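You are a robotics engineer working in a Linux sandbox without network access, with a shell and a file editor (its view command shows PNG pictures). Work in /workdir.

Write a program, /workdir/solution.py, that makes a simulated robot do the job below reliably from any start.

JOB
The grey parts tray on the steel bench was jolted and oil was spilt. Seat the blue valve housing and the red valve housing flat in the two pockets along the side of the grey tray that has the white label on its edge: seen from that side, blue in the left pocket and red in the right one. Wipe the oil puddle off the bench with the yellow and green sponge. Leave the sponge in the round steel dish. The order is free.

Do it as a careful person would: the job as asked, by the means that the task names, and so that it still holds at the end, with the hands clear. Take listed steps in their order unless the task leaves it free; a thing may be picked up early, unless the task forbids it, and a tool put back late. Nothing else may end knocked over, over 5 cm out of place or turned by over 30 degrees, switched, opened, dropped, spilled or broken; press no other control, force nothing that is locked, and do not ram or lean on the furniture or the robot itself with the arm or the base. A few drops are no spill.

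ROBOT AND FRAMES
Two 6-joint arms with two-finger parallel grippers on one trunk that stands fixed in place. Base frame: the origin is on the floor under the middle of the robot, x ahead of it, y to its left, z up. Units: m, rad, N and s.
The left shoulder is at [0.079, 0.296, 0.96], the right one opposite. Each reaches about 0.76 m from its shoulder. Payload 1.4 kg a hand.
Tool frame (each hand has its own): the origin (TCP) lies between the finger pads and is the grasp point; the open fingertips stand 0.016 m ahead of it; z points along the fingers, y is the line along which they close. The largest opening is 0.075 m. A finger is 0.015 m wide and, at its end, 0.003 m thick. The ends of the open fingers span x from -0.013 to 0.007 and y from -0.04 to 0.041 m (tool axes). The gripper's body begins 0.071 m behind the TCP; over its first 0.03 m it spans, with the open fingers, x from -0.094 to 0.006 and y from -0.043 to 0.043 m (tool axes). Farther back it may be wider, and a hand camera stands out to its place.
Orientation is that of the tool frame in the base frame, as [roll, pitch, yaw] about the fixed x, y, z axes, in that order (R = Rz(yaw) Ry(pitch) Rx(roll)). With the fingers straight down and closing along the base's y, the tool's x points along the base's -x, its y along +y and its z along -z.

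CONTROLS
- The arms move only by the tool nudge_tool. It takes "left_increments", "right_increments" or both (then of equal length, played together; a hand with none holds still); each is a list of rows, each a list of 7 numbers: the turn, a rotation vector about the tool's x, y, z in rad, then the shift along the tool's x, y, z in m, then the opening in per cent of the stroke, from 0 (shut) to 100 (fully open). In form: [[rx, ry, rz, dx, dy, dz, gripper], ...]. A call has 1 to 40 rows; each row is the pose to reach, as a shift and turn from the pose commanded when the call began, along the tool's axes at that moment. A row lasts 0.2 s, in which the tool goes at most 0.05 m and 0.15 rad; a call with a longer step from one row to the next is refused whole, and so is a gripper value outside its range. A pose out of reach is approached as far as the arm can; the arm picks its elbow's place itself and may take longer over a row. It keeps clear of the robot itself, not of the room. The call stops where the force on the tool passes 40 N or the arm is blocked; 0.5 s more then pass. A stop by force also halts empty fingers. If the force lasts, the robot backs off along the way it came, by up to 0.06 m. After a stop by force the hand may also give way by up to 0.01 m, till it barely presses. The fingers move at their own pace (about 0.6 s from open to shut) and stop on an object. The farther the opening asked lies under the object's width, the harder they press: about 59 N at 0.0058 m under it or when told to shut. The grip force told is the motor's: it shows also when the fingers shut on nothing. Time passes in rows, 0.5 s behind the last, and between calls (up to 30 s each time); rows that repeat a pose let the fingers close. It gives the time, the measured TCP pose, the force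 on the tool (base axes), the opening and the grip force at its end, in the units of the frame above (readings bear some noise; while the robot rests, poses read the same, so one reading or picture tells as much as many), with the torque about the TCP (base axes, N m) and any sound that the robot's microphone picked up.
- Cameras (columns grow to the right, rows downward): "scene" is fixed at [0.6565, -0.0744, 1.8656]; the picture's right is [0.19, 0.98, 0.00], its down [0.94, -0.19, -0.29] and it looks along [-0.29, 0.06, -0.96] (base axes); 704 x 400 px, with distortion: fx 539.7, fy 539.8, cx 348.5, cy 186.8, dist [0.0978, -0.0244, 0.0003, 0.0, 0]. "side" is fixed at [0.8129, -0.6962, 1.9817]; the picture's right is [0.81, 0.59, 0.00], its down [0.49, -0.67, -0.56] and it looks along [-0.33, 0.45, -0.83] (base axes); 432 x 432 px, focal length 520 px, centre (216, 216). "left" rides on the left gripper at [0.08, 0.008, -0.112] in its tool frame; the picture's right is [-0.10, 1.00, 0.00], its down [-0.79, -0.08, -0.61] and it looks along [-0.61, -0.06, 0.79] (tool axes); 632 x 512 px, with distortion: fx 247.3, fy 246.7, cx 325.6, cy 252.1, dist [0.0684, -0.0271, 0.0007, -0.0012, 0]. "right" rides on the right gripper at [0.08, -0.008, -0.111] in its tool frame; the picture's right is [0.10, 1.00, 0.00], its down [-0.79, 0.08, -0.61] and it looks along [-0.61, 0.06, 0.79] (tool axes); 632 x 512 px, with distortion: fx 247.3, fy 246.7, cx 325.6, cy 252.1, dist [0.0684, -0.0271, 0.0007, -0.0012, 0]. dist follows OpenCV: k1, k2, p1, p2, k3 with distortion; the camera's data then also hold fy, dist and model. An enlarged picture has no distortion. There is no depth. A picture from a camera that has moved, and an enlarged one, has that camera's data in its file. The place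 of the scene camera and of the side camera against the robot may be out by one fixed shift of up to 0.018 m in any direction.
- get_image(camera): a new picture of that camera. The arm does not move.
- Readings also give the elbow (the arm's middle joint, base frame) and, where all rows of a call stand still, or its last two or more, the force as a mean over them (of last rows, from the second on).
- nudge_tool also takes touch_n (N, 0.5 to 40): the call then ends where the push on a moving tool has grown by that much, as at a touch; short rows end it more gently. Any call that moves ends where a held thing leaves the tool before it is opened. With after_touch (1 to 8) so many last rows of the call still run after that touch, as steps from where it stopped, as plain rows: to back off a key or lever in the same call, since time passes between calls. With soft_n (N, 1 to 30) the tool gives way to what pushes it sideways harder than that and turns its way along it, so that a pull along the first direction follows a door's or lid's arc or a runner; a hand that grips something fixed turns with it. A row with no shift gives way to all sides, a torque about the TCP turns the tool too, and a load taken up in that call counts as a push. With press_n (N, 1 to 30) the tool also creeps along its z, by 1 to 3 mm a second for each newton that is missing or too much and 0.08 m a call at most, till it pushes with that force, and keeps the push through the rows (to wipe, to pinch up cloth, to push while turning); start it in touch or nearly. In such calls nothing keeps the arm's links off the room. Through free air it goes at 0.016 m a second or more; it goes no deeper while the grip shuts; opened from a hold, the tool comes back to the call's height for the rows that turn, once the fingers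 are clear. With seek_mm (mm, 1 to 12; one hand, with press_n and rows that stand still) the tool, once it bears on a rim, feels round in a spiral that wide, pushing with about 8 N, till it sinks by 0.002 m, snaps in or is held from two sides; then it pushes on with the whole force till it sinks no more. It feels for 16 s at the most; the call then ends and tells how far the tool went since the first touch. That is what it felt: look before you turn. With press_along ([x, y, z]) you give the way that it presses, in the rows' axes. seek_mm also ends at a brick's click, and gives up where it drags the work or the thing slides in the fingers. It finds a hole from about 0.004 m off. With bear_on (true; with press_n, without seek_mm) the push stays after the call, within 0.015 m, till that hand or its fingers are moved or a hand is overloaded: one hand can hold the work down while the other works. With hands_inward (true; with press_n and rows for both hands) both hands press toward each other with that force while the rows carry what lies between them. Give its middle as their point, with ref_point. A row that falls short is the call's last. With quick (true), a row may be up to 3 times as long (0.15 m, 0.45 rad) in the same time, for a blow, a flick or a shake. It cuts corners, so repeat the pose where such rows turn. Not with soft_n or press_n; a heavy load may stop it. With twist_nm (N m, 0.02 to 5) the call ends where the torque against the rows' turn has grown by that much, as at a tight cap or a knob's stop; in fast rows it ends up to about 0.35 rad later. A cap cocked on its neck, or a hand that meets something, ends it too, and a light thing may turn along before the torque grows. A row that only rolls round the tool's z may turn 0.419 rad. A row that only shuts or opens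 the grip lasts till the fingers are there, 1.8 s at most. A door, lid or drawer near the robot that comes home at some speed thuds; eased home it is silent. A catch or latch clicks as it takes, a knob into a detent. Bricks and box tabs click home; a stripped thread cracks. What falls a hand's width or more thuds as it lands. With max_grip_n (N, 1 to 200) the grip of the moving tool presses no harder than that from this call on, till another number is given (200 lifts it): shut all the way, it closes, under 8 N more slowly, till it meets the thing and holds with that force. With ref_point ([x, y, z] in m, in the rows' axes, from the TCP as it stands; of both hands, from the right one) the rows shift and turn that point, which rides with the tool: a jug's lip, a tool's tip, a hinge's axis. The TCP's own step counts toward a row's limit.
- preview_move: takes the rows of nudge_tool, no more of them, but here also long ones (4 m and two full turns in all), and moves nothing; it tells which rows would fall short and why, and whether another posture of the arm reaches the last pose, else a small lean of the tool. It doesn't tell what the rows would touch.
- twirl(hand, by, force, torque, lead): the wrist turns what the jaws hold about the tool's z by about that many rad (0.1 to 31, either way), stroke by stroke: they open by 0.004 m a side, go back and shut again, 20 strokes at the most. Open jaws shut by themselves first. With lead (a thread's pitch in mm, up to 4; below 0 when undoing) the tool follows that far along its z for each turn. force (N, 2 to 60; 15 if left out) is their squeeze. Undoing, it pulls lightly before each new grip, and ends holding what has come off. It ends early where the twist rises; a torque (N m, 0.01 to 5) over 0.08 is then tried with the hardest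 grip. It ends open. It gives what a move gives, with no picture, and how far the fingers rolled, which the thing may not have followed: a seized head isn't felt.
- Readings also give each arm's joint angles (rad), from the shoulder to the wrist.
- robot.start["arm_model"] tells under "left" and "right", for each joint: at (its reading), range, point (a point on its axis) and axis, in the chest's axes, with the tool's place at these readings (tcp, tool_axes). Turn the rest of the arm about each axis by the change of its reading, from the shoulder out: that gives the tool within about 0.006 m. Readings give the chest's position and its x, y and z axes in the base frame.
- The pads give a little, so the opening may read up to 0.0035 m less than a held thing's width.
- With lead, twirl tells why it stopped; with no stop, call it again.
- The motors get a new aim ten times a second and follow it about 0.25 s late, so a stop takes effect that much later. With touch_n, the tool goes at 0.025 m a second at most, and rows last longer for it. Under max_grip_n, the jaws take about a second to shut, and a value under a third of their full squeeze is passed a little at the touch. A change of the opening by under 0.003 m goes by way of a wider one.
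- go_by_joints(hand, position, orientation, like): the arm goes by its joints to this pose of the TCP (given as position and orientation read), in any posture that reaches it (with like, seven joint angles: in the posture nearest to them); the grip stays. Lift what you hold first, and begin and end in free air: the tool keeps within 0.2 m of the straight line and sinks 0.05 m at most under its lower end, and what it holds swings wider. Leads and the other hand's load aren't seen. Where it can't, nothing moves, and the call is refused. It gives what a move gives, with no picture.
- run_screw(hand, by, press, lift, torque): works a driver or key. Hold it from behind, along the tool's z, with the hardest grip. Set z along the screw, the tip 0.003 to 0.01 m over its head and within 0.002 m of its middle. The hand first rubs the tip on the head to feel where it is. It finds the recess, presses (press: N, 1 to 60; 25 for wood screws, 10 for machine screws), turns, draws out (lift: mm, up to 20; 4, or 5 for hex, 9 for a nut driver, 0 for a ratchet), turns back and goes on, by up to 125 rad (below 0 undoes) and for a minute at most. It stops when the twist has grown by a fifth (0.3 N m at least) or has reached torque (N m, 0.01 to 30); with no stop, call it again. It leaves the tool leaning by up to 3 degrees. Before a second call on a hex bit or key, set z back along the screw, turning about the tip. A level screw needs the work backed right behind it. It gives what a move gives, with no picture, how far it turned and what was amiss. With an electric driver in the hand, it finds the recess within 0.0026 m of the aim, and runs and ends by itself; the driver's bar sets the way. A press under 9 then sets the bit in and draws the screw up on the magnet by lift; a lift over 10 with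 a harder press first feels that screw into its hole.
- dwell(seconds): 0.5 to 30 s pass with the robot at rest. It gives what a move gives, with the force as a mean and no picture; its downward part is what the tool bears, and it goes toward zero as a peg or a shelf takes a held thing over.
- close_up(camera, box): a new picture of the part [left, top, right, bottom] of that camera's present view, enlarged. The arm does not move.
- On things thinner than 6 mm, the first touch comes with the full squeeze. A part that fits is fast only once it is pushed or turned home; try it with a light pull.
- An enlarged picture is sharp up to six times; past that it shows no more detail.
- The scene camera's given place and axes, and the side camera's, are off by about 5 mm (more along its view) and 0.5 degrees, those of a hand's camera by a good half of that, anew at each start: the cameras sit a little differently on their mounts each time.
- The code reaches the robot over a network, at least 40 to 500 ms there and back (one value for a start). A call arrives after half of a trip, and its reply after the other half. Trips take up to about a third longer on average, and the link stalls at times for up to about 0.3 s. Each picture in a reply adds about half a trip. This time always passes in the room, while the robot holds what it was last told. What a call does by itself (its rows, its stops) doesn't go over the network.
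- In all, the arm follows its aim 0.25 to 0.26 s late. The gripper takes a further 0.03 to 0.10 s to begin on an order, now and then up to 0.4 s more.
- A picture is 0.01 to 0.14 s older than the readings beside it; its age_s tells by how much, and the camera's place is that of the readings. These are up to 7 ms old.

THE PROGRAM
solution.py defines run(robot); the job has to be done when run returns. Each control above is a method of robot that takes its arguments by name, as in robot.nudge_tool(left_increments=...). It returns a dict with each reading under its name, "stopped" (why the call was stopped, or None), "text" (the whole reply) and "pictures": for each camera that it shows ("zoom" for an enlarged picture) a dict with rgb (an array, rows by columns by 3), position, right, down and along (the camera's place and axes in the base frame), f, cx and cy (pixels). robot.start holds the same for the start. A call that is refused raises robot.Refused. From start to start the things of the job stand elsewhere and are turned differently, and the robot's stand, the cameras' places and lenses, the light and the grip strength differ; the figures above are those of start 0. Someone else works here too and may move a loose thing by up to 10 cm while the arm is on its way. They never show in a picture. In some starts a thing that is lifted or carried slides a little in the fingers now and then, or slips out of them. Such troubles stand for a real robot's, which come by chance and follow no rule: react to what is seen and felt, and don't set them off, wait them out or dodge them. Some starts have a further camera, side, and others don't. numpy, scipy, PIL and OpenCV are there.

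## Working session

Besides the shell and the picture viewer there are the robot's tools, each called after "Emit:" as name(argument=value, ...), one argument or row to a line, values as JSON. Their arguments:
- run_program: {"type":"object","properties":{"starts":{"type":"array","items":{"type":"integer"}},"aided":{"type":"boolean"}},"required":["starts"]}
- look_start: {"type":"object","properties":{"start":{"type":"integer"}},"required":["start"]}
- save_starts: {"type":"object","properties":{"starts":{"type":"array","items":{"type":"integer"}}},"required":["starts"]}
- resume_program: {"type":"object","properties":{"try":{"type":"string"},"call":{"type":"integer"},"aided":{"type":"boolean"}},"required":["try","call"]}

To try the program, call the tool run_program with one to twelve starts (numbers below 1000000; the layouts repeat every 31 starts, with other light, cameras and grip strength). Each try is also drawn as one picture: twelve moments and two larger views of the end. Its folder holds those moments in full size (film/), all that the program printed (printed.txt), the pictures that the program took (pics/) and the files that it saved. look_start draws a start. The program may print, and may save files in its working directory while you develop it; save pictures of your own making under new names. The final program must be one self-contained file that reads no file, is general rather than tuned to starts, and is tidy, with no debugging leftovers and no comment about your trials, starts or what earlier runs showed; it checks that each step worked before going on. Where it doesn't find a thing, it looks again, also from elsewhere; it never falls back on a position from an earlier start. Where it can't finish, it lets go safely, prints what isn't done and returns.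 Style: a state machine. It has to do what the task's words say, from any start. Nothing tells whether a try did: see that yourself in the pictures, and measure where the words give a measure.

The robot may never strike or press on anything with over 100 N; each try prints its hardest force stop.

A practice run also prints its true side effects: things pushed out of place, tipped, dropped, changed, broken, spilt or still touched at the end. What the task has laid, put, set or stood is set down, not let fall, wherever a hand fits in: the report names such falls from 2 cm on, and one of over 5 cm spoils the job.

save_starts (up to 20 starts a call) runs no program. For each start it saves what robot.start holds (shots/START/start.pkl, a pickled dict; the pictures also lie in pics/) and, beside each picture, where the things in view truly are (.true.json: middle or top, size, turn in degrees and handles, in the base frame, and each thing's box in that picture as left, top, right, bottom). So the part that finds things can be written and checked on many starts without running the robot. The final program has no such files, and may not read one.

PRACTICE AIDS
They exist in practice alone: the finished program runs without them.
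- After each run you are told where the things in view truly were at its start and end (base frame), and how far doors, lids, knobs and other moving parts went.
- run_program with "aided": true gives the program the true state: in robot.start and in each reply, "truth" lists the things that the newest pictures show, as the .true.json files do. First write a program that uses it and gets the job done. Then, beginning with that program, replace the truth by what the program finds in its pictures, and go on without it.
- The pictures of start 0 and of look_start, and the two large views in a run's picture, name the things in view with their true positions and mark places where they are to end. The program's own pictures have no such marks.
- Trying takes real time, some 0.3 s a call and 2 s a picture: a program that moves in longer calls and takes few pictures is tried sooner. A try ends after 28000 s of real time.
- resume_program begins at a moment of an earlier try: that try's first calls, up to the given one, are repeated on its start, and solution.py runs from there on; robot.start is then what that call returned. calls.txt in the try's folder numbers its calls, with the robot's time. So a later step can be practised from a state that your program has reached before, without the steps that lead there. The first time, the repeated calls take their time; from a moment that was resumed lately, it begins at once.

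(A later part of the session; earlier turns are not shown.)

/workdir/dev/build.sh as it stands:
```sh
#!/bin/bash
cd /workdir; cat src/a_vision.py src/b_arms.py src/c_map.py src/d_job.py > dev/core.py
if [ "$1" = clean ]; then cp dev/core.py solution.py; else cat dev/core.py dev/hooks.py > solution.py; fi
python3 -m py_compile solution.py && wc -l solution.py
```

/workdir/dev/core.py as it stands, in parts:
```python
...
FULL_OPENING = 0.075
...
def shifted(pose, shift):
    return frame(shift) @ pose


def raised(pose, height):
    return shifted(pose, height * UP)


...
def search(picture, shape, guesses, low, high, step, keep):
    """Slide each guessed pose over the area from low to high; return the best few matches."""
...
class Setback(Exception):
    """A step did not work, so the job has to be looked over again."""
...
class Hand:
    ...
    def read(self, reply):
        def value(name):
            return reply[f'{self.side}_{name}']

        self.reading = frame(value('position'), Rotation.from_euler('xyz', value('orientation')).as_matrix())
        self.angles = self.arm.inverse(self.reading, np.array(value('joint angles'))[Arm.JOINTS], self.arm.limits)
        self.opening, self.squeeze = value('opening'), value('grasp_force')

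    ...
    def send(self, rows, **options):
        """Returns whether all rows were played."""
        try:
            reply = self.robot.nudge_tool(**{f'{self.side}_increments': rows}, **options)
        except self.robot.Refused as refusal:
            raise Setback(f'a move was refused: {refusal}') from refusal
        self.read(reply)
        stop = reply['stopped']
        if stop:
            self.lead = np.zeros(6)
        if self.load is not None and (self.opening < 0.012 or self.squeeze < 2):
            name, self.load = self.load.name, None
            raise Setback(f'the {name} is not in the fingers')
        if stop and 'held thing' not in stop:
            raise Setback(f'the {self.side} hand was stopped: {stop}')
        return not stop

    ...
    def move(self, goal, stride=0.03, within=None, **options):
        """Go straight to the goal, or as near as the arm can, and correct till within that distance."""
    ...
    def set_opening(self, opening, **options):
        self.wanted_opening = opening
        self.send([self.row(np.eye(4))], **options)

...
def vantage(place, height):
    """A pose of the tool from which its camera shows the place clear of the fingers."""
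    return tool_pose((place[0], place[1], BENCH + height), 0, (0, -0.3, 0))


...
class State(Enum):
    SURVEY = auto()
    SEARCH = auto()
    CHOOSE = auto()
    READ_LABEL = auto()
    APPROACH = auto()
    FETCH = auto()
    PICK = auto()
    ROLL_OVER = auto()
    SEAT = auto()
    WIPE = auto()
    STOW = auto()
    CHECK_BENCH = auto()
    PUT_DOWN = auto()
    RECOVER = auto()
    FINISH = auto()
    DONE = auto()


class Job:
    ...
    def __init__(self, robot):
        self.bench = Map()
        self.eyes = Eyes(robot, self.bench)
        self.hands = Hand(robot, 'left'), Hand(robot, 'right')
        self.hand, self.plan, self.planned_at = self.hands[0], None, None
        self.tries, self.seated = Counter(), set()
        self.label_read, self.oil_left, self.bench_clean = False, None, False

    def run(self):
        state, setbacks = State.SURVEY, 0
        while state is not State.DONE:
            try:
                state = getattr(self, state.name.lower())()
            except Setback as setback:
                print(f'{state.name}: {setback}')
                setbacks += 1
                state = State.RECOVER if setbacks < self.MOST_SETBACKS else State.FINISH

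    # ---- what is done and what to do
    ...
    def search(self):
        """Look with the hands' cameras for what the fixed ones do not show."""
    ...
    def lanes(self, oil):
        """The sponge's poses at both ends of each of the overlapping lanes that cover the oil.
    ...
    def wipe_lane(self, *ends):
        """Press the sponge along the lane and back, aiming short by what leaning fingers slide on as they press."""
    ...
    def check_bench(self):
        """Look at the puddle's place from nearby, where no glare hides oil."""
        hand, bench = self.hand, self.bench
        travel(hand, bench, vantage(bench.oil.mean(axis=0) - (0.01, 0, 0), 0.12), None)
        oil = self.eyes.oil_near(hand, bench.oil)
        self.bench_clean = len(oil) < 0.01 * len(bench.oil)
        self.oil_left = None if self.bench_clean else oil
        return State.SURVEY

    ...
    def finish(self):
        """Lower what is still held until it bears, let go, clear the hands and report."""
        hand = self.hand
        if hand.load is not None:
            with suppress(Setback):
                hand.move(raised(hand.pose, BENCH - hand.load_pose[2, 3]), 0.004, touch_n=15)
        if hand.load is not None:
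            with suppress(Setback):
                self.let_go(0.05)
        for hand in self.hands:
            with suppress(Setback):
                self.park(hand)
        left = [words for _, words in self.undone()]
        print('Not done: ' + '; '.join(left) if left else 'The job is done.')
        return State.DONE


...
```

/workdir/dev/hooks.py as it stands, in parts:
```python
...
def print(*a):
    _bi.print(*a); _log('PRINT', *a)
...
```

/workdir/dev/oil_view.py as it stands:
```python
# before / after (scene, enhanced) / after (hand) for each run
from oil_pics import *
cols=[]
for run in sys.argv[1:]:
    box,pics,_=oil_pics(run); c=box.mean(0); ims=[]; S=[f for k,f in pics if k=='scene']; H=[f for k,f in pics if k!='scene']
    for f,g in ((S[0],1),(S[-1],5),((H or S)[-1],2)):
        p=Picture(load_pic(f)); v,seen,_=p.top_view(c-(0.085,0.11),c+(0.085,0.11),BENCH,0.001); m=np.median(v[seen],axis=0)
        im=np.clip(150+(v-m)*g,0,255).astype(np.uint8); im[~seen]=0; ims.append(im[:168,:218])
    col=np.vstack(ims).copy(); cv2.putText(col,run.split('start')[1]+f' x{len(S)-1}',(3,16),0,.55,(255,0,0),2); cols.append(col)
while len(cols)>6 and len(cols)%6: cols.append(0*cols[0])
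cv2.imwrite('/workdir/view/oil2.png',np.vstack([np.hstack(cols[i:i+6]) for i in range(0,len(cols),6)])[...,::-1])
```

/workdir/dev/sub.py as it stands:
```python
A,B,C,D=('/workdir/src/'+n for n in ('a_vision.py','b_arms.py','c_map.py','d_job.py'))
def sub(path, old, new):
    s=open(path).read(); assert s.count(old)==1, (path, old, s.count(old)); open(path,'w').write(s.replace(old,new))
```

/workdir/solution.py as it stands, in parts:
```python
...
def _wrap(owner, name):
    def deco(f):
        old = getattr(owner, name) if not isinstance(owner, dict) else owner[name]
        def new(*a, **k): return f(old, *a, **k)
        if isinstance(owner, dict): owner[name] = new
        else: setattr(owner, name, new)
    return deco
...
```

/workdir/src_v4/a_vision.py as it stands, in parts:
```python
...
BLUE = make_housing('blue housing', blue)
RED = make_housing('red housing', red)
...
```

View /workdir/view/oil2.png

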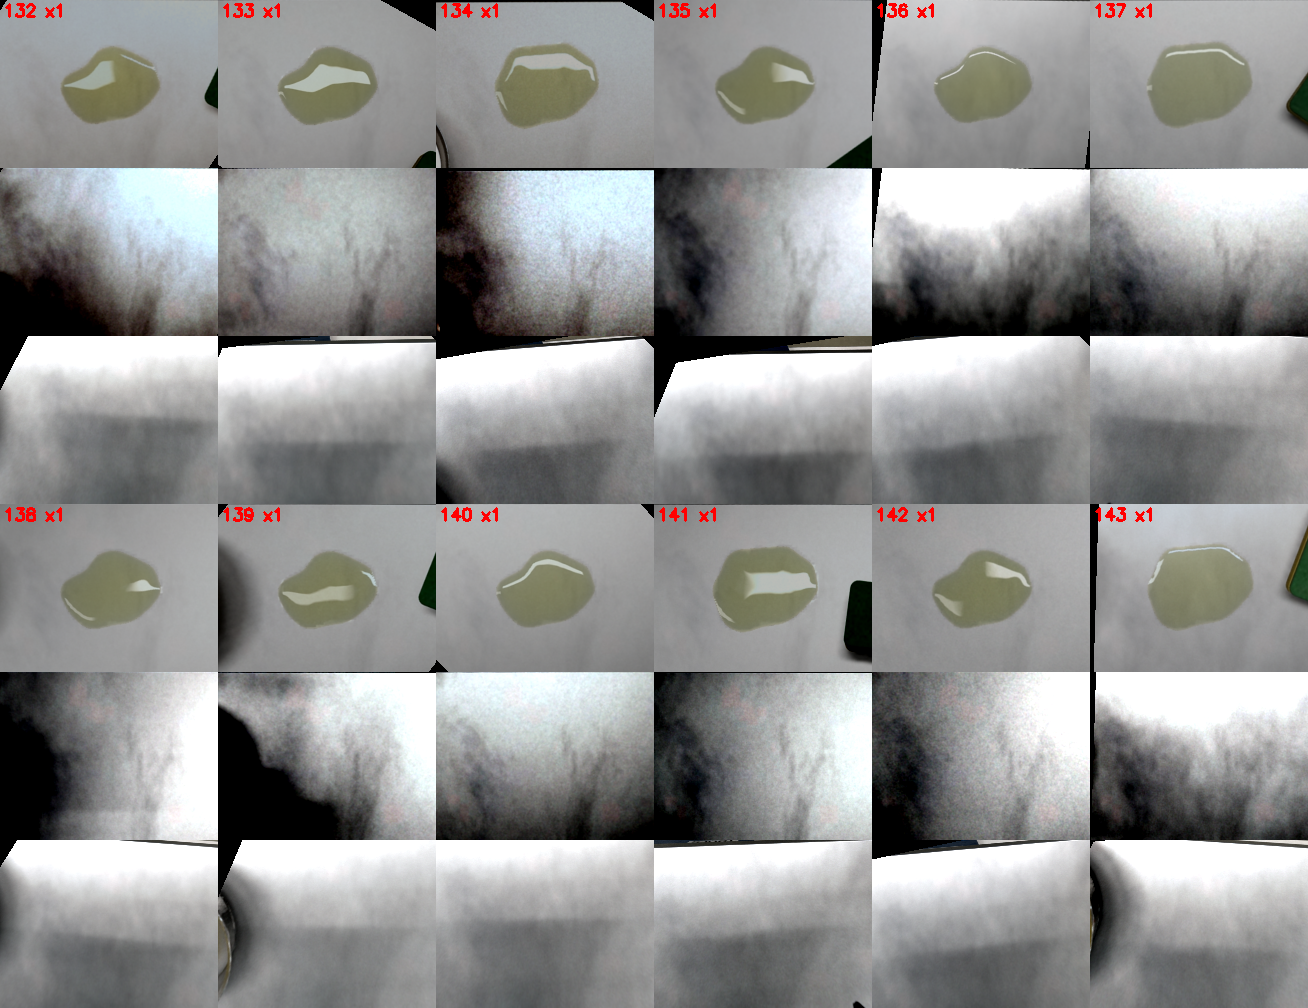

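Emit:
run_program(
  starts=[144,145,146,147,148,149,150,151,152,153,154,160],
)

```text
start 144: the program ran to its end; ended at 227 s after 139 calls; force stops 0; side effects: none; picture: runs/027_start144/film.png
truly, at the start (base frame, m): valve housing middle [0.341, 0.027, 0.811], turned 142.0 degrees; grey tray first pocket top [0.424, 0.277, 0.808], turned -90.0 degrees; valve housing middle [0.519, 0.068, 0.811], turned 3.0 degrees; grey tray second pocket top [0.424, 0.183, 0.808], turned -90.0 degrees; sponge middle [0.499, -0.061, 0.816]; screw dish top [0.392, -0.374, 0.814], turned -47.0 degrees; part tray middle [0.46, 0.23, 0.808], turned -90.0 degrees; valve housing middle [0.496, 0.183, 0.819], turned -90.0 degrees; valve housing middle [0.496, 0.277, 0.819], turned -90.0 degrees; steel parts dish middle [0.392, -0.374, 0.821], turned -47.0 degrees; code reader middle [0.674, -0.249, 0.883], turned -160.0 degrees; part tray middle [0.662, 0.05, 0.808], turned -92.0 degrees; dust plug middle [0.698, 0.109, 0.835], turned -92.0 degrees; dust plug middle [0.695, 0.015, 0.835], turned -92.0 degrees; valve housing middle [0.696, 0.002, 0.819], turned -92.0 degrees; valve housing middle [0.7, 0.096, 0.819], turned -92.0 degrees
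truly, at the end (base frame, m): valve housing middle [0.423, 0.278, 0.819], turned -90.0 degrees; grey tray first pocket top [0.424, 0.277, 0.808], turned -90.0 degrees; valve housing middle [0.425, 0.184, 0.819], turned -90.0 degrees; grey tray second pocket top [0.424, 0.183, 0.808], turned -90.0 degrees; sponge middle [0.395, -0.375, 0.83]; screw dish top [0.392, -0.374, 0.814], turned -47.0 degrees; steel parts dish middle [0.392, -0.374, 0.821], turned -47.0 degrees; valve housing middle [0.496, 0.277, 0.819], turned -90.0 degrees; part tray middle [0.46, 0.23, 0.808], turned -90.0 degrees; tools drawer middle [0.483, -0.449, 0.647], slid to 0.0 (shut 0.0, open 0.4); valve housing middle [0.496, 0.183, 0.819], turned -90.0 degrees; start button middle [0.645, 0.482, 0.862], slid to -0.0 (shut 0.0, open 0.004); cell lamp switch middle [0.645, 0.432, 0.867], turned to 90.0 degrees (shut 0.0, open 90.0); reset button middle [0.645, 0.528, 0.862], slid to -0.0 (shut 0.0, open 0.004)
truly, parts that move: start button slides from 0 (shut) to 4 (open) mm: -0 at the start, -0 to -0 on the way, -0 at the end; cell lamp switch turns from 0 (shut) to 90 (open) degrees: 90 at the start, 90 to 90 on the way, 90 at the end; reset button slides from 0 (shut) to 4 (open) mm: -0 at the start, -0 to -0 on the way, -0 at the end; tools drawer slides from 0 (shut) to 400 (open) mm: 0 at the start, 0 to 0 on the way, 0 at the end; spares drawer slides from 0 (shut) to 400 (open) mm: 0 at the start, 0 to 0 on the way, 0 at the end
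APPROACH: the left camera does not show the blue housing
The job is done.
calls 139 clock 226.6 cpu 21

start 145: the program ran to its end; ended at 206 s after 120 calls; force stops 0; side effects: none; picture: runs/027_start145/film.png
truly, at the start (base frame, m): valve housing middle [0.431, 0.079, 0.811], turned -104.0 degrees; grey tray first pocket top [0.424, 0.277, 0.808], turned -90.0 degrees; valve housing middle [0.515, 0.043, 0.811], turned 129.0 degrees; grey tray second pocket top [0.424, 0.183, 0.808], turned -90.0 degrees; sponge middle [0.572, -0.137, 0.816]; screw dish top [0.438, -0.438, 0.814], turned -129.0 degrees; valve housing middle [0.496, 0.277, 0.819], turned -90.0 degrees; part tray middle [0.46, 0.23, 0.808], turned -90.0 degrees; steel parts dish middle [0.438, -0.438, 0.821], turned -129.0 degrees; valve housing middle [0.496, 0.183, 0.819], turned -90.0 degrees; code reader middle [0.674, -0.249, 0.883], turned -160.0 degrees; cell lamp switch middle [0.645, 0.432, 0.867], turned to 90.0 degrees (shut 0.0, open 90.0); start button middle [0.645, 0.482, 0.862], slid to -0.0 (shut 0.0, open 0.004); reset button middle [0.645, 0.528, 0.862], slid to -0.0 (shut 0.0, open 0.004); shuttle switch middle [0.645, 0.582, 0.867], turned to 0.0 degrees (shut 0.0, open 90.0); part tray middle [0.662, 0.05, 0.808], turned -92.0 degrees
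truly, at the end (base frame, m): valve housing middle [0.425, 0.276, 0.819], turned -90.0 degrees; grey tray first pocket top [0.425, 0.277, 0.808], turned -90.0 degrees; valve housing middle [0.424, 0.184, 0.819], turned 90.0 degrees; grey tray second pocket top [0.424, 0.183, 0.808], turned -90.0 degrees; sponge middle [0.44, -0.439, 0.83]; screw dish top [0.438, -0.438, 0.814], turned -129.0 degrees; steel parts dish middle [0.438, -0.438, 0.821], turned -129.0 degrees; valve housing middle [0.496, 0.277, 0.819], turned -90.0 degrees; part tray middle [0.461, 0.23, 0.808], turned -90.0 degrees; valve housing middle [0.496, 0.183, 0.819], turned -90.0 degrees; tools drawer middle [0.483, -0.449, 0.647], slid to 0.0 (shut 0.0, open 0.4); cell lamp switch middle [0.645, 0.432, 0.867], turned to 90.0 degrees (shut 0.0, open 90.0); start button middle [0.645, 0.482, 0.862], slid to -0.0 (shut 0.0, open 0.004)
truly, parts that move: cell lamp switch turns from 0 (shut) to 90 (open) degrees: 90 at the start, 90 to 90 on the way, 90 at the end; start button slides from 0 (shut) to 4 (open) mm: -0 at the start, -0 to -0 on the way, -0 at the end; reset button slides from 0 (shut) to 4 (open) mm: -0 at the start, -0 to -0 on the way, -0 at the end; shuttle switch turns from 0 (shut) to 90 (open) degrees: 0 at the start, 0 to 0 on the way, 0 at the end; tools drawer slides from 0 (shut) to 400 (open) mm: 0 at the start, 0 to 0 on the way, 0 at the end; ultrasonic bath timer knob turns from 0 (shut) to 270 (open) degrees: 0 at the start, 0 to 0 on the way, 0 at the end
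The job is done.
calls 120 clock 204.9 cpu 21

start 146: the program ran to its end; ended at 204 s after 135 calls; force stops 0; side effects: none; picture: runs/027_start146/film.png
truly, at the start (base frame, m): valve housing middle [0.401, 0.16, 0.811], turned 121.0 degrees; grey tray first pocket top [0.424, 0.377, 0.808], turned -90.0 degrees; valve housing middle [0.522, 0.158, 0.811], turned -105.0 degrees; grey tray second pocket top [0.424, 0.283, 0.808], turned -90.0 degrees; sponge middle [0.53, -0.027, 0.816]; screw dish top [0.472, -0.389, 0.814], turned -52.0 degrees; part tray middle [0.46, 0.33, 0.808], turned -90.0 degrees; valve housing middle [0.496, 0.377, 0.819], turned -90.0 degrees; valve housing middle [0.496, 0.283, 0.819], turned -90.0 degrees; code reader middle [0.674, -0.149, 0.883], turned -160.0 degrees; steel parts dish middle [0.472, -0.389, 0.821], turned -52.0 degrees; cell lamp switch middle [0.645, 0.532, 0.867], turned to 90.0 degrees (shut 0.0, open 90.0); start button middle [0.645, 0.582, 0.862], slid to -0.0 (shut 0.0, open 0.004)
truly, at the end (base frame, m): valve housing middle [0.425, 0.376, 0.819], turned -90.0 degrees; grey tray first pocket top [0.424, 0.377, 0.808], turned -90.0 degrees; valve housing middle [0.426, 0.282, 0.819], turned -90.0 degrees; grey tray second pocket top [0.424, 0.283, 0.808], turned -90.0 degrees; sponge middle [0.476, -0.39, 0.83]; screw dish top [0.472, -0.389, 0.814], turned -52.0 degrees; steel parts dish middle [0.472, -0.389, 0.821], turned -52.0 degrees; part tray middle [0.46, 0.33, 0.808], turned -90.0 degrees; valve housing middle [0.496, 0.377, 0.819], turned -90.0 degrees; valve housing middle [0.496, 0.283, 0.819], turned -90.0 degrees; cell lamp switch middle [0.645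, 0.532, 0.867], turned to 90.0 degrees (shut 0.0, open 90.0); tools drawer middle [0.483, -0.349, 0.647], slid to 0.0 (shut 0.0, open 0.4)
truly, parts that move: cell lamp switch turns from 0 (shut) to 90 (open) degrees: 90 at the start, 90 to 90 on the way, 90 at the end; start button slides from 0 (shut) to 4 (open) mm: -0 at the start, -0 to -0 on the way, -0 at the end; reset button slides from 0 (shut) to 4 (open) mm: -0 at the start, -0 to -0 on the way, -0 at the end; test button slides from 0 (shut) to 4 (open) mm: -0 at the start, -0 to -0 on the way, -0 at the end; tools drawer slides from 0 (shut) to 400 (open) mm: 0 at the start, 0 to 0 on the way, 0 at the end
The job is done.
calls 135 clock 203.8 cpu 29

start 147: the program ran to its end; ended at 176 s after 128 calls; force stops 0; side effects: none; picture: runs/027_start147/film.png
truly, at the start (base frame, m): valve housing middle [0.469, 0.169, 0.811], turned -159.0 degrees; grey tray first pocket top [0.474, 0.377, 0.808], turned -90.0 degrees; valve housing middle [0.549, 0.143, 0.811], turned 120.0 degrees; grey tray second pocket top [0.474, 0.283, 0.808], turned -90.0 degrees; sponge middle [0.435, 0.044, 0.816]; screw dish top [0.459, -0.303, 0.814], turned -126.0 degrees; part tray middle [0.51, 0.33, 0.808], turned -90.0 degrees; valve housing middle [0.546, 0.283, 0.819], turned -90.0 degrees; valve housing middle [0.546, 0.377, 0.819], turned -90.0 degrees; steel parts dish middle [0.459, -0.303, 0.821], turned -126.0 degrees; part tray middle [0.712, 0.15, 0.808], turned -92.0 degrees
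truly, at the end (base frame, m): valve housing middle [0.474, 0.377, 0.819], turned -90.0 degrees; grey tray first pocket top [0.474, 0.377, 0.808], turned -90.0 degrees; valve housing middle [0.474, 0.282, 0.819], turned -90.0 degrees; grey tray second pocket top [0.474, 0.283, 0.808], turned -90.0 degrees; sponge middle [0.463, -0.303, 0.83]; screw dish top [0.459, -0.303, 0.814], turned -126.0 degrees; steel parts dish middle [0.459, -0.303, 0.821], turned -126.0 degrees; part tray middle [0.51, 0.33, 0.808], turned -90.0 degrees; valve housing middle [0.546, 0.377, 0.819], turned -90.0 degrees; valve housing middle [0.546, 0.283, 0.819], turned -90.0 degrees
truly, parts that move: cell lamp switch turns from 0 (shut) to 90 (open) degrees: 90 at the start, 90 to 90 on the way, 90 at the end; start button slides from 0 (shut) to 4 (open) mm: -0 at the start, -0 to -0 on the way, -0 at the end; reset button slides from 0 (shut) to 4 (open) mm: -0 at the start, -0 to -0 on the way, -0 at the end; tools drawer slides from 0 (shut) to 400 (open) mm: 0 at the start, 0 to 0 on the way, 0 at the end; spares drawer slides from 0 (shut) to 400 (open) mm: 0 at the start, 0 to 0 on the way, 0 at the end
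The job is done.
calls 128 clock 175.9 cpu 17

start 148: the program ran to its end; ended at 220 s after 128 calls; force stops 0; side effects: none; picture: runs/027_start148/film.png
truly, at the start (base frame, m): valve housing middle [0.334, 0.143, 0.811], turned -85.0 degrees; grey tray first pocket top [0.424, 0.377, 0.808], turned -90.0 degrees; valve housing middle [0.515, 0.142, 0.811], turned -157.0 degrees; grey tray second pocket top [0.424, 0.283, 0.808], turned -90.0 degrees; sponge middle [0.488, 0.03, 0.816]; screw dish top [0.418, -0.386, 0.814], turned 158.0 degrees; valve housing middle [0.496, 0.283, 0.819], turned -90.0 degrees; part tray middle [0.46, 0.33, 0.808], turned -90.0 degrees; valve housing middle [0.496, 0.377, 0.819], turned -90.0 degrees; part tray middle [0.662, 0.15, 0.808], turned -92.0 degrees; dust plug middle [0.698, 0.209, 0.835], turned -92.0 degrees; valve housing middle [0.7, 0.196, 0.819], turned -92.0 degrees; dust plug middle [0.695, 0.115, 0.835], turned -92.0 degrees; steel parts dish middle [0.418, -0.386, 0.821], turned 158.0 degrees; valve housing middle [0.696, 0.102, 0.819], turned -92.0 degrees; code reader middle [0.674, -0.149, 0.883], turned -160.0 degrees
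truly, at the end (base frame, m): valve housing middle [0.424, 0.376, 0.819], turned -90.0 degrees; grey tray first pocket top [0.424, 0.377, 0.808], turned -90.0 degrees; valve housing middle [0.424, 0.282, 0.819], turned -90.0 degrees; grey tray second pocket top [0.424, 0.283, 0.808], turned -90.0 degrees; sponge middle [0.416, -0.386, 0.83]; screw dish top [0.418, -0.386, 0.814], turned 158.0 degrees; steel parts dish middle [0.418, -0.386, 0.821], turned 158.0 degrees; part tray middle [0.46, 0.33, 0.808], turned -90.0 degrees; valve housing middle [0.496, 0.377, 0.819], turned -90.0 degrees; valve housing middle [0.496, 0.283, 0.819], turned -90.0 degrees
truly, parts that move: cell lamp switch turns from 0 (shut) to 90 (open) degrees: 90 at the start, 90 to 90 on the way, 90 at the end; start button slides from 0 (shut) to 4 (open) mm: -0 at the start, -0 to -0 on the way, -0 at the end; test button slides from 0 (shut) to 4 (open) mm: -0 at the start, -0 to -0 on the way, -0 at the end; tools drawer slides from 0 (shut) to 400 (open) mm: 0 at the start, 0 to 0 on the way, 0 at the end
APPROACH: the red housing is not where it was seen before
The job is done.
calls 128 clock 219.1 cpu 25

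start 149: the program ran to its end; ended at 186 s after 125 calls; force stops 0; side effects: none; picture: runs/027_start149/film.png
truly, at the start (base frame, m): valve housing middle [0.352, 0.095, 0.811], turned -15.0 degrees; grey tray first pocket top [0.424, 0.327, 0.808], turned -90.0 degrees; valve housing middle [0.528, 0.093, 0.811], turned -66.0 degrees; grey tray second pocket top [0.424, 0.233, 0.808], turned -90.0 degrees; sponge middle [0.519, -0.023, 0.816]; screw dish top [0.408, -0.361, 0.814], turned -158.0 degrees; valve housing middle [0.496, 0.233, 0.819], turned -90.0 degrees; part tray middle [0.46, 0.28, 0.808], turned -90.0 degrees; valve housing middle [0.496, 0.327, 0.819], turned -90.0 degrees; steel parts dish middle [0.408, -0.361, 0.821], turned -158.0 degrees; part tray middle [0.662, 0.1, 0.808], turned -92.0 degrees; dust plug middle [0.695, 0.065, 0.835], turned -92.0 degrees; dust plug middle [0.698, 0.159, 0.835], turned -92.0 degrees; valve housing middle [0.7, 0.146, 0.819], turned -92.0 degrees; valve housing middle [0.696, 0.052, 0.819], turned -92.0 degrees; code reader middle [0.674, -0.199, 0.883], turned -160.0 degrees
truly, at the end (base frame, m): valve housing middle [0.423, 0.329, 0.819], turned -90.0 degrees; grey tray first pocket top [0.424, 0.327, 0.808], turned -90.0 degrees; valve housing middle [0.424, 0.235, 0.819], turned -90.0 degrees; grey tray second pocket top [0.424, 0.233, 0.808], turned -90.0 degrees; sponge middle [0.411, -0.36, 0.83]; screw dish top [0.408, -0.361, 0.814], turned -158.0 degrees; steel parts dish middle [0.408, -0.361, 0.821], turned -158.0 degrees; valve housing middle [0.496, 0.327, 0.819], turned -90.0 degrees; part tray middle [0.46, 0.28, 0.808], turned -90.0 degrees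; valve housing middle [0.496, 0.233, 0.819], turned -90.0 degrees; tools drawer middle [0.483, -0.399, 0.647], slid to 0.0 (shut 0.0, open 0.4)
truly, parts that move: tools drawer slides from 0 (shut) to 400 (open) mm: 0 at the start, 0 to 0 on the way, 0 at the end; cell lamp switch turns from 0 (shut) to 90 (open) degrees: 90 at the start, 90 to 90 on the way, 90 at the end; start button slides from 0 (shut) to 4 (open) mm: -0 at the start, -0 to -0 on the way, -0 at the end; reset button slides from 0 (shut) to 4 (open) mm: -0 at the start, -0 to -0 on the way, -0 at the end; shuttle switch turns from 0 (shut) to 90 (open) degrees: 0 at the start, 0 to 0 on the way, 0 at the end
The job is done.
calls 125 clock 186.2 cpu 18

start 150: the program ran to its end; ended at 267 s after 149 calls; force stops 0; side effects: none; picture: runs/027_start150/film.png
truly, at the start (base frame, m): valve housing middle [0.395, 0.135, 0.811], turned 54.0 degrees; grey tray first pocket top [0.474, 0.377, 0.808], turned -90.0 degrees; valve housing middle [0.562, 0.176, 0.811], turned 119.0 degrees; grey tray second pocket top [0.474, 0.283, 0.808], turned -90.0 degrees; sponge middle [0.527, 0.029, 0.816]; screw dish top [0.475, -0.319, 0.814], turned -147.0 degrees; part tray middle [0.51, 0.33, 0.808], turned -90.0 degrees; valve housing middle [0.546, 0.283, 0.819], turned -90.0 degrees; valve housing middle [0.546, 0.377, 0.819], turned -90.0 degrees; steel parts dish middle [0.475, -0.319, 0.821], turned -147.0 degrees; part tray middle [0.712, 0.15, 0.808], turned -92.0 degrees
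truly, at the end (base frame, m): valve housing middle [0.474, 0.377, 0.819], turned -90.0 degrees; grey tray first pocket top [0.474, 0.377, 0.808], turned -90.0 degrees; valve housing middle [0.474, 0.284, 0.819], turned -89.0 degrees; grey tray second pocket top [0.474, 0.283, 0.808], turned -90.0 degrees; sponge middle [0.475, -0.32, 0.83]; screw dish top [0.475, -0.319, 0.814], turned -147.0 degrees; steel parts dish middle [0.475, -0.319, 0.821], turned -147.0 degrees; part tray middle [0.51, 0.33, 0.808], turned -90.0 degrees; valve housing middle [0.546, 0.377, 0.819], turned -90.0 degrees; valve housing middle [0.546, 0.283, 0.819], turned -90.0 degrees
truly, parts that move: cell lamp switch turns from 0 (shut) to 90 (open) degrees: 90 at the start, 90 to 90 on the way, 90 at the end; start button slides from 0 (shut) to 4 (open) mm: -0 at the start, -0 to -0 on the way, -0 at the end; test button slides from 0 (shut) to 4 (open) mm: -0 at the start, -0 to -0 on the way, -0 at the end; tools drawer slides from 0 (shut) to 400 (open) mm: 0 at the start, 0 to 0 on the way, 0 at the end; spares drawer slides from 0 (shut) to 400 (open) mm: 0 at the start, 0 to 0 on the way, 0 at the end
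APPROACH: the red housing is not where it was seen before
The job is done.
calls 149 clock 266.1 cpu 32

start 151: the program ran to its end; ended at 230 s after 131 calls; force stops 0; side effects: none; picture: runs/027_start151/film.png
truly, at the start (base frame, m): valve housing middle [0.392, 0.104, 0.811], turned 56.0 degrees; grey tray first pocket top [0.424, 0.327, 0.808], turned -90.0 degrees; valve housing middle [0.502, 0.087, 0.811], turned -67.0 degrees; grey tray second pocket top [0.424, 0.233, 0.808], turned -90.0 degrees; sponge middle [0.402, -0.02, 0.816]; screw dish top [0.436, -0.301, 0.814], turned 65.0 degrees; valve housing middle [0.496, 0.233, 0.819], turned -90.0 degrees; part tray middle [0.46, 0.28, 0.808], turned -90.0 degrees; valve housing middle [0.496, 0.327, 0.819], turned -90.0 degrees; steel parts dish middle [0.436, -0.301, 0.821], turned 65.0 degrees; part tray middle [0.662, 0.1, 0.808], turned -92.0 degrees; dust plug middle [0.698, 0.159, 0.835], turned -92.0 degrees; dust plug middle [0.695, 0.065, 0.835], turned -92.0 degrees; valve housing middle [0.7, 0.146, 0.819], turned -92.0 degrees; code reader middle [0.674, -0.199, 0.883], turned -160.0 degrees; valve housing middle [0.696, 0.052, 0.819], turned -92.0 degrees
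truly, at the end (base frame, m): valve housing middle [0.424, 0.328, 0.819], turned -90.0 degrees; grey tray first pocket top [0.424, 0.327, 0.808], turned -90.0 degrees; valve housing middle [0.422, 0.234, 0.819], turned -90.0 degrees; grey tray second pocket top [0.424, 0.233, 0.808], turned -90.0 degrees; sponge middle [0.436, -0.301, 0.83]; screw dish top [0.436, -0.301, 0.814], turned 65.0 degrees; steel parts dish middle [0.436, -0.301, 0.821], turned 65.0 degrees; valve housing middle [0.496, 0.327, 0.819], turned -90.0 degrees; part tray middle [0.46, 0.28, 0.808], turned -90.0 degrees; valve housing middle [0.496, 0.233, 0.819], turned -90.0 degrees; cell lamp switch middle [0.645, 0.482, 0.867], turned to 90.0 degrees (shut 0.0, open 90.0); start button middle [0.645, 0.532, 0.862], slid to -0.0 (shut 0.0, open 0.004); reset button middle [0.645, 0.578, 0.862], slid to -0.0 (shut 0.0, open 0.004); tools drawer middle [0.484, -0.399, 0.647], slid to 0.0 (shut 0.0, open 0.4); shuttle switch middle [0.645, 0.632, 0.867], turned to 0.0 degrees (shut 0.0, open 90.0)
truly, parts that move: cell lamp switch turns from 0 (shut) to 90 (open) degrees: 90 at the start, 90 to 90 on the way, 90 at the end; start button slides from 0 (shut) to 4 (open) mm: -0 at the start, -0 to -0 on the way, -0 at the end; reset button slides from 0 (shut) to 4 (open) mm: -0 at the start, -0 to -0 on the way, -0 at the end; shuttle switch turns from 0 (shut) to 90 (open) degrees: 0 at the start, 0 to 0 on the way, 0 at the end; tools drawer slides from 0 (shut) to 400 (open) mm: 0 at the start, 0 to 0 on the way, 0 at the end
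The job is done.
calls 131 clock 229.0 cpu 18

start 152: the program ran to its end; ended at 222 s after 133 calls; force stops 0; side effects: none; picture: runs/027_start152/film.png
truly, at the start (base frame, m): valve housing middle [0.441, 0.11, 0.811], turned -175.0 degrees; grey tray first pocket top [0.424, 0.327, 0.808], turned -90.0 degrees; valve housing middle [0.5, 0.11, 0.811], turned -90.0 degrees; grey tray second pocket top [0.424, 0.233, 0.808], turned -90.0 degrees; sponge middle [0.518, -0.034, 0.816]; screw dish top [0.399, -0.363, 0.814], turned 89.0 degrees; part tray middle [0.46, 0.28, 0.808], turned -90.0 degrees; valve housing middle [0.496, 0.233, 0.819], turned -90.0 degrees; valve housing middle [0.496, 0.327, 0.819], turned -90.0 degrees; steel parts dish middle [0.399, -0.363, 0.821], turned 89.0 degrees; part tray middle [0.662, 0.1, 0.808], turned -92.0 degrees; code reader middle [0.674, -0.199, 0.883], turned -160.0 degrees; dust plug middle [0.698, 0.159, 0.835], turned -92.0 degrees
truly, at the end (base frame, m): valve housing middle [0.424, 0.326, 0.819], turned -90.0 degrees; grey tray first pocket top [0.424, 0.327, 0.808], turned -90.0 degrees; valve housing middle [0.423, 0.234, 0.819], turned -90.0 degrees; grey tray second pocket top [0.424, 0.233, 0.808], turned -90.0 degrees; sponge middle [0.4, -0.363, 0.83]; screw dish top [0.399, -0.363, 0.814], turned 89.0 degrees; steel parts dish middle [0.399, -0.363, 0.821], turned 89.0 degrees; valve housing middle [0.496, 0.327, 0.819], turned -90.0 degrees; part tray middle [0.46, 0.28, 0.808], turned -90.0 degrees; valve housing middle [0.496, 0.233, 0.819], turned -90.0 degrees; tools drawer middle [0.483, -0.399, 0.647], slid to 0.0 (shut 0.0, open 0.4)
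truly, parts that move: cell lamp switch turns from 0 (shut) to 90 (open) degrees: 90 at the start, 90 to 90 on the way, 90 at the end; tools drawer slides from 0 (shut) to 400 (open) mm: 0 at the start, 0 to 0 on the way, 0 at the end; start button slides from 0 (shut) to 4 (open) mm: -0 at the start, -0 to -0 on the way, -0 at the end; reset button slides from 0 (shut) to 4 (open) mm: -0 at the start, -0 to -0 on the way, -0 at the end; test button slides from 0 (shut) to 4 (open) mm: -0 at the start, -0 to -0 on the way, -0 at the end; spares drawer slides from 0 (shut) to 400 (open) mm: 0 at the start, 0 to 0 on the way, 0 at the end
SEAT: the red housing is not in the fingers
The job is done.
calls 133 clock 221.5 cpu 26

start 153: the program ran to its end; ended at 209 s after 119 calls; force stops 0; side effects: none; picture: runs/027_start153/film.png
truly, at the start (base frame, m): valve housing middle [0.389, 0.076, 0.811], turned -80.0 degrees; grey tray first pocket top [0.424, 0.277, 0.808], turned -90.0 degrees; valve housing middle [0.541, 0.043, 0.811], turned -114.0 degrees; grey tray second pocket top [0.424, 0.183, 0.808], turned -90.0 degrees; sponge middle [0.414, -0.031, 0.816]; screw dish top [0.451, -0.487, 0.814], turned 100.0 degrees; valve housing middle [0.496, 0.277, 0.819], turned -90.0 degrees; part tray middle [0.46, 0.23, 0.808], turned -90.0 degrees; valve housing middle [0.496, 0.183, 0.819], turned -90.0 degrees; cell lamp switch middle [0.645, 0.432, 0.867], turned to 90.0 degrees (shut 0.0, open 90.0); steel parts dish middle [0.451, -0.487, 0.821], turned 100.0 degrees; start button middle [0.645, 0.482, 0.862], slid to -0.0 (shut 0.0, open 0.004); code reader middle [0.674, -0.249, 0.883], turned -160.0 degrees; reset button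 middle [0.645, 0.528, 0.862], slid to -0.0 (shut 0.0, open 0.004)
truly, at the end (base frame, m): valve housing middle [0.424, 0.278, 0.819], turned -90.0 degrees; grey tray first pocket top [0.424, 0.277, 0.808], turned -90.0 degrees; valve housing middle [0.422, 0.184, 0.819], turned -91.0 degrees; grey tray second pocket top [0.424, 0.183, 0.808], turned -90.0 degrees; sponge middle [0.453, -0.486, 0.83]; screw dish top [0.451, -0.487, 0.814], turned 100.0 degrees; steel parts dish middle [0.451, -0.487, 0.821], turned 100.0 degrees; valve housing middle [0.496, 0.277, 0.819], turned -90.0 degrees; part tray middle [0.46, 0.23, 0.808], turned -90.0 degrees; valve housing middle [0.496, 0.183, 0.819], turned -90.0 degrees; start button middle [0.645, 0.482, 0.862], slid to -0.0 (shut 0.0, open 0.004); cell lamp switch middle [0.645, 0.432, 0.867], turned to 90.0 degrees (shut 0.0, open 90.0); reset button middle [0.645, 0.528, 0.862], slid to -0.0 (shut 0.0, open 0.004); tools drawer middle [0.483, -0.449, 0.647], slid to 0.0 (shut 0.0, open 0.4); shuttle switch middle [0.645, 0.582, 0.867], turned to 0.0 degrees (shut 0.0, open 90.0)
truly, parts that move: cell lamp switch turns from 0 (shut) to 90 (open) degrees: 90 at the start, 90 to 90 on the way, 90 at the end; start button slides from 0 (shut) to 4 (open) mm: -0 at the start, -0 to -0 on the way, -0 at the end; reset button slides from 0 (shut) to 4 (open) mm: -0 at the start, -0 to -0 on the way, -0 at the end; tools drawer slides from 0 (shut) to 400 (open) mm: 0 at the start, 0 to 0 on the way, 0 at the end; spares drawer slides from 0 (shut) to 400 (open) mm: 0 at the start, 0 to 0 on the way, 0 at the end; shuttle switch turns from 0 (shut) to 90 (open) degrees: 0 at the start, 0 to 0 on the way, 0 at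 the end
The job is done.
calls 119 clock 208.5 cpu 35

start 154: the program ran to its end; ended at 363 s after 168 calls; force stops 0; side effects: none; picture: runs/027_start154/film.png
truly, at the start (base frame, m): valve housing middle [0.464, 0.084, 0.811], turned -178.0 degrees; grey tray first pocket top [0.524, 0.327, 0.808], turned -90.0 degrees; valve housing middle [0.62, 0.105, 0.811], turned 71.0 degrees; grey tray second pocket top [0.524, 0.233, 0.808], turned -90.0 degrees; sponge middle [0.653, -0.073, 0.816]; screw dish top [0.485, -0.291, 0.814], turned -166.0 degrees; steel parts dish middle [0.485, -0.291, 0.821], turned -166.0 degrees; part tray middle [0.56, 0.28, 0.808], turned -90.0 degrees; valve housing middle [0.596, 0.233, 0.819], turned -90.0 degrees; valve housing middle [0.596, 0.327, 0.819], turned -90.0 degrees
truly, at the end (base frame, m): valve housing middle [0.524, 0.326, 0.819], turned -90.0 degrees; grey tray first pocket top [0.524, 0.327, 0.808], turned -90.0 degrees; valve housing middle [0.524, 0.232, 0.819], turned -90.0 degrees; grey tray second pocket top [0.524, 0.233, 0.808], turned -90.0 degrees; sponge middle [0.486, -0.289, 0.83]; screw dish top [0.485, -0.291, 0.814], turned -166.0 degrees; steel parts dish middle [0.485, -0.291, 0.821], turned -166.0 degrees; part tray middle [0.56, 0.28, 0.808], turned -90.0 degrees; valve housing middle [0.596, 0.327, 0.819], turned -90.0 degrees
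truly, parts that move: cell lamp switch turns from 0 (shut) to 90 (open) degrees: 90 at the start, 90 to 90 on the way, 90 at the end; start button slides from 0 (shut) to 4 (open) mm: -0 at the start, -0 to -0 on the way, -0 at the end; reset button slides from 0 (shut) to 4 (open) mm: -0 at the start, -0 to -0 on the way, -0 at the end; test button slides from 0 (shut) to 4 (open) mm: -0 at the start, -0 to -0 on the way, -0 at the end; tools drawer slides from 0 (shut) to 400 (open) mm: 0 at the start, 0 to 0 on the way, 0 at the end; gauge plunger slides from 0 (shut) to 29 (open) mm: -0 at the start, -0 to -0 on the way, -0 at the end; spares drawer slides from 0 (shut) to 400 (open) mm: 0 at the start, 0 to 0 on the way, 0 at the end
The job is done.
calls 168 clock 362.6 cpu 86

start 160: the program ran to its end; ended at 197 s after 128 calls; force stops 0; side effects: none; picture: runs/027_start160/film.png
truly, at the start (base frame, m): valve housing middle [0.447, 0.097, 0.811], turned 36.0 degrees; grey tray first pocket top [0.474, 0.327, 0.808], turned -90.0 degrees; valve housing middle [0.58, 0.088, 0.811], turned -167.0 degrees; grey tray second pocket top [0.474, 0.233, 0.808], turned -90.0 degrees; sponge middle [0.466, -0.027, 0.816]; screw dish top [0.516, -0.407, 0.814], turned 167.0 degrees; part tray middle [0.51, 0.28, 0.808], turned -90.0 degrees; valve housing middle [0.546, 0.233, 0.819], turned -90.0 degrees; valve housing middle [0.546, 0.327, 0.819], turned -90.0 degrees
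truly, at the end (base frame, m): valve housing middle [0.474, 0.327, 0.819], turned -90.0 degrees; grey tray first pocket top [0.474, 0.327, 0.808], turned -90.0 degrees; valve housing middle [0.474, 0.231, 0.819], turned -90.0 degrees; grey tray second pocket top [0.474, 0.233, 0.808], turned -90.0 degrees; sponge middle [0.519, -0.407, 0.83]; screw dish top [0.516, -0.407, 0.814], turned 167.0 degrees; steel parts dish middle [0.516, -0.407, 0.821], turned 167.0 degrees; part tray middle [0.51, 0.28, 0.808], turned -90.0 degrees; valve housing middle [0.546, 0.327, 0.819], turned -90.0 degrees; valve housing middle [0.546, 0.233, 0.819], turned -90.0 degrees
truly, parts that move: cell lamp switch turns from 0 (shut) to 90 (open) degrees: 90 at the start, 90 to 90 on the way, 90 at the end; start button slides from 0 (shut) to 4 (open) mm: -0 at the start, -0 to -0 on the way, -0 at the end; reset button slides from 0 (shut) to 4 (open) mm: -0 at the start, -0 to -0 on the way, -0 at the end; tools drawer slides from 0 (shut) to 400 (open) mm: 0 at the start, 0 to 0 on the way, 0 at the end; ultrasonic bath timer knob turns from 0 (shut) to 270 (open) degrees: 0 at the start, 0 to 0 on the way, 0 at the end
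The job is done.
calls 128 clock 196.6 cpu 23
```

```bash
cd /workdir/dev; python3 oil_view.py $(for s in $(seq 144 154) 160; do echo 027_start$s; done); cd ..; python3 - <<'E'
import glob,re,numpy as np
for f in sorted(glob.glob('runs/02[367]_*/log.txt')):
    best=(0,'',''); st=''; seq=[]
    for l in open(f):
        if 'STATE' in l:
            st=l.split('STATE')[1].split()[0]
            if st in('FETCH','PUT_DOWN','ROLL_OVER','SEARCH'): seq.append(st)
        m=re.search(r' F \[(.*?)\]',l)
        if m:
            F=np.linalg.norm([float(x) for x in m.group(1).split(',')])
            if F>best[0]: best=(F,st,l[1:4])
    print(f[5:-8],'%.0f N'%best[0],best[1],best[2],seq)
E
```

```text
023_start124 13 N APPROACH  64 ['FETCH']
023_start125 15 N APPROACH  65 ['FETCH']
023_start126 12 N APPROACH  77 []
023_start127 14 N APPROACH  39 []
023_start128 13 N APPROACH  39 []
023_start129 12 N APPROACH  64 []
023_start130 13 N APPROACH  68 []
023_start131 13 N APPROACH  39 []
026_start132 14 N APPROACH  43 []
026_start133 15 N APPROACH  79 ['FETCH']
026_start134 13 N APPROACH  22 []
026_start135 15 N APPROACH  89 []
026_start136 14 N APPROACH  69 ['FETCH']
026_start137 15 N APPROACH  97 []
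026_start138 15 N APPROACH  90 ['FETCH']
026_start139 14 N APPROACH  23 []
026_start140 14 N APPROACH  76 []
026_start141 13 N SEAT  51 []
026_start142 14 N APPROACH  91 ['FETCH']
026_start143 14 N APPROACH  69 []
027_start144 14 N APPROACH  82 []
027_start145 12 N APPROACH  64 []
027_start146 14 N APPROACH  76 ['FETCH']
027_start147 13 N APPROACH  71 []
027_start148 14 N WIPE 108 ['FETCH']
027_start149 12 N APPROACH  17 []
027_start150 13 N APPROACH  93 ['FETCH']
027_start151 14 N APPROACH  74 []
027_start152 13 N APPROACH  90 ['FETCH']
027_start153 15 N APPROACH  91 []
027_start154 14 N APPROACH  86 ['FETCH', 'FETCH', 'FETCH']
027_start160 14 N STOW 119 []
```

View /workdir/view/oil2.png

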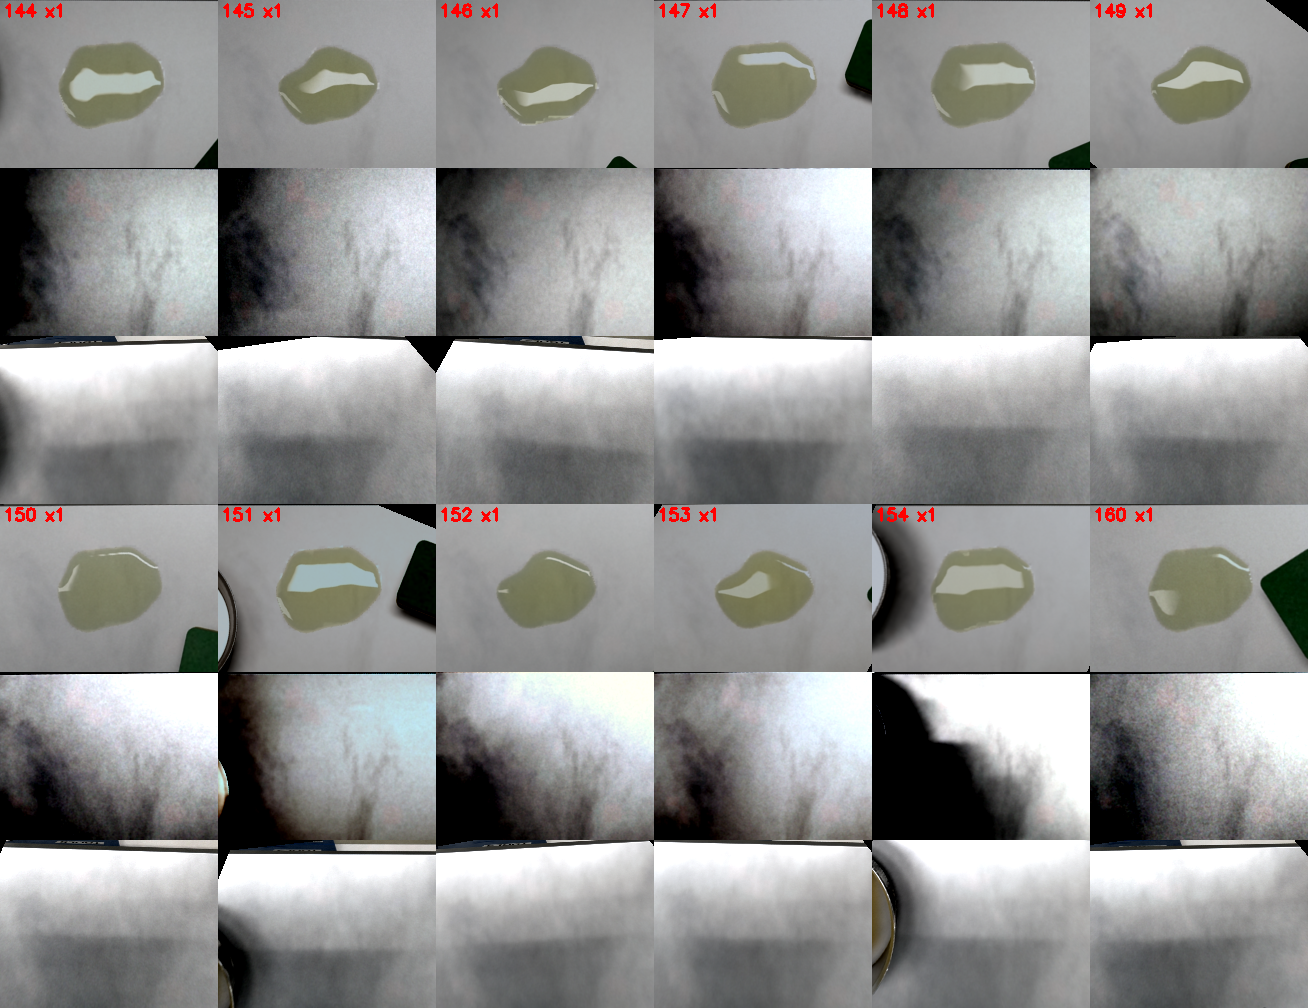

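```bash
cd /workdir/dev; ls *.py | tr '\n' ' '; python3 - <<'E'
from sub import *
sub(D,"vantage(bench.oil.mean(axis=0) - (0.01, 0, 0), 0.12)","vantage(bench.oil.mean(axis=0), 0.12)")
sub(D,'''    FINISH = auto()
    DONE = auto()
''','''    FINISH = auto()
''')
sub(D,'''        self.label_read, self.oil_left, self.bench_clean = False, None, False
''','''        self.label_read, self.oil_left, self.bench_clean = False, None, False
        self.troubles = Setback, robot.Refused, LookupError, ValueError, cv2.error
''')
sub(D,'''        state, setbacks = State.SURVEY, 0
        while state is not State.DONE:
            try:
                state = getattr(self, state.name.lower())()
            except Setback as setback:
                print(f'{state.name}: {setback}')
                setbacks += 1
                state = State.RECOVER if setbacks < self.MOST_SETBACKS else State.FINISH
''','''        """Step through the states; a step that fails, also on data it cannot use, leads to recovery."""
        state, setbacks = State.SURVEY, 0
        while state is not State.FINISH:
            try:
                state = getattr(self, state.name.lower())()
            except self.troubles as trouble:
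                print(f'{state.name}: {trouble}')
                setbacks += 1
                state = State.RECOVER if setbacks < self.MOST_SETBACKS else State.FINISH
        self.finish()
''')
s=open(D).read()
s=s.replace("with suppress(Setback):","with suppress(*self.troubles):")
s=s.replace("""'The job is done.')
        return State.DONE
""","""'The job is done.')
""")
open(D,'w').write(s)
sub(B,'''        try:
            reply = self.robot.nudge_tool(**{f'{self.side}_increments': rows}, **options)
        except self.robot.Refused as refusal:
            raise Setback(f'a move was refused: {refusal}') from refusal
''','''        reply = self.robot.nudge_tool(**{f'{self.side}_increments': rows}, **options)
''')
E
cat > sab2.py <<'E'


# ======== dev only: a half-done first wipe, a sponge let go on the way, giving up with a load
_MODE = {}
@_wrap(Job, '__init__')
def _(old, self, robot):
    old(self, robot); _MODE['m'] = int(round(robot.start['left_joint angles'][0] * 1000 + robot.start['right_position'][1] * 1e4)) % 1; _MODE['m'] = MODE; print('mode', MODE)
@_wrap(Job, 'undone')
def _(old, self):
    return old(self) if MODE == 2 else [u for u in old(self) if u[0] not in (BLUE, RED)]
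@_wrap(Job, 'wipe')
def _(old, self):
    if MODE == 0 and not _MODE.get('once'):
        _MODE['once'] = 1; a, b = self.lanes(self.oil_left)[0]; self.wipe_lane(a, shifted(a, 0.3 * (b - a)[:3, 3])); return State.STOW
    return old(self)
@_wrap(Job, 'stow')
def _(old, self):
    if MODE == 1 and not _MODE.get('once'):
        _MODE['once'] = 1; h = self.hand
        h.move(shifted(h.pose, (0, 0.06, 0.0)), 0.02); h.set_opening(FULL_OPENING)
    return old(self)
@_wrap(Job, 'seat')
def _(old, self):
    if MODE == 2:
        self.MOST_SETBACKS = 0; self.hand.move(raised(self.hand.pose, 0.05)); raise KeyError('practice')
    return old(self)
E
./build.sh; cd ..; (cat dev/sab2.py; echo "MODE = 0") >> solution.py; tail -32 dev/core.py
```

```text
a_vision_v0.py b_find.py b_one.py b_show.py b_truth.py base.py core.py err0.py fing.py fing2.py hooks.py kin.py m.py oil_pics.py oil_sheet.py oil_view.py p_drag.py probe_head.py sheet.py speck.py sub.py t34.py t_dish.py t_err.py t_faces.py t_faces2.py t_far.py t_far2.py t_fing.py t_holes.py t_id2.py t_ident.py t_meas.py t_meas2.py t_mount.py t_oil.py t_oil2.py t_plan.py t_plan2.py t_plan3.py t_pud.py t_pud3.py t_pudr.py t_roll.py t_scene.py t_servo.py t_servo2.py t_spg.py t_vant.py t_wall.py tip.py truth.py zmiss.py 1808 solution.py
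        """Set the load on a free place of the bench, to be gripped anew."""
        hand = self.hand
        self.set_down(self.best_for_load(self.handy_places(hand.load, hand.load_pose)))
        return State.SURVEY

    def recover(self):
        if self.hand.load is not None:
            return State.PUT_DOWN
        self.hand.move(raised(self.hand.pose, 0.05), 0.012)
        self.hand.forget_errors()
        if self.plan is not None:
            self.bench.forget(self.plan.shape)
        return State.SURVEY

    def finish(self):
        """Lower what is still held until it bears, let go, clear the hands and report."""
        hand = self.hand
        if hand.load is not None:
            with suppress(*self.troubles):
                hand.move(raised(hand.pose, BENCH - hand.load_pose[2, 3]), 0.004, touch_n=15)
        if hand.load is not None:
            with suppress(*self.troubles):
                self.let_go(0.05)
        for hand in self.hands:
            with suppress(*self.troubles):
                self.park(hand)
        left = [words for _, words in self.undone()]
        print('Not done: ' + '; '.join(left) if left else 'The job is done.')


def run(robot):
    Job(robot).run()
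```

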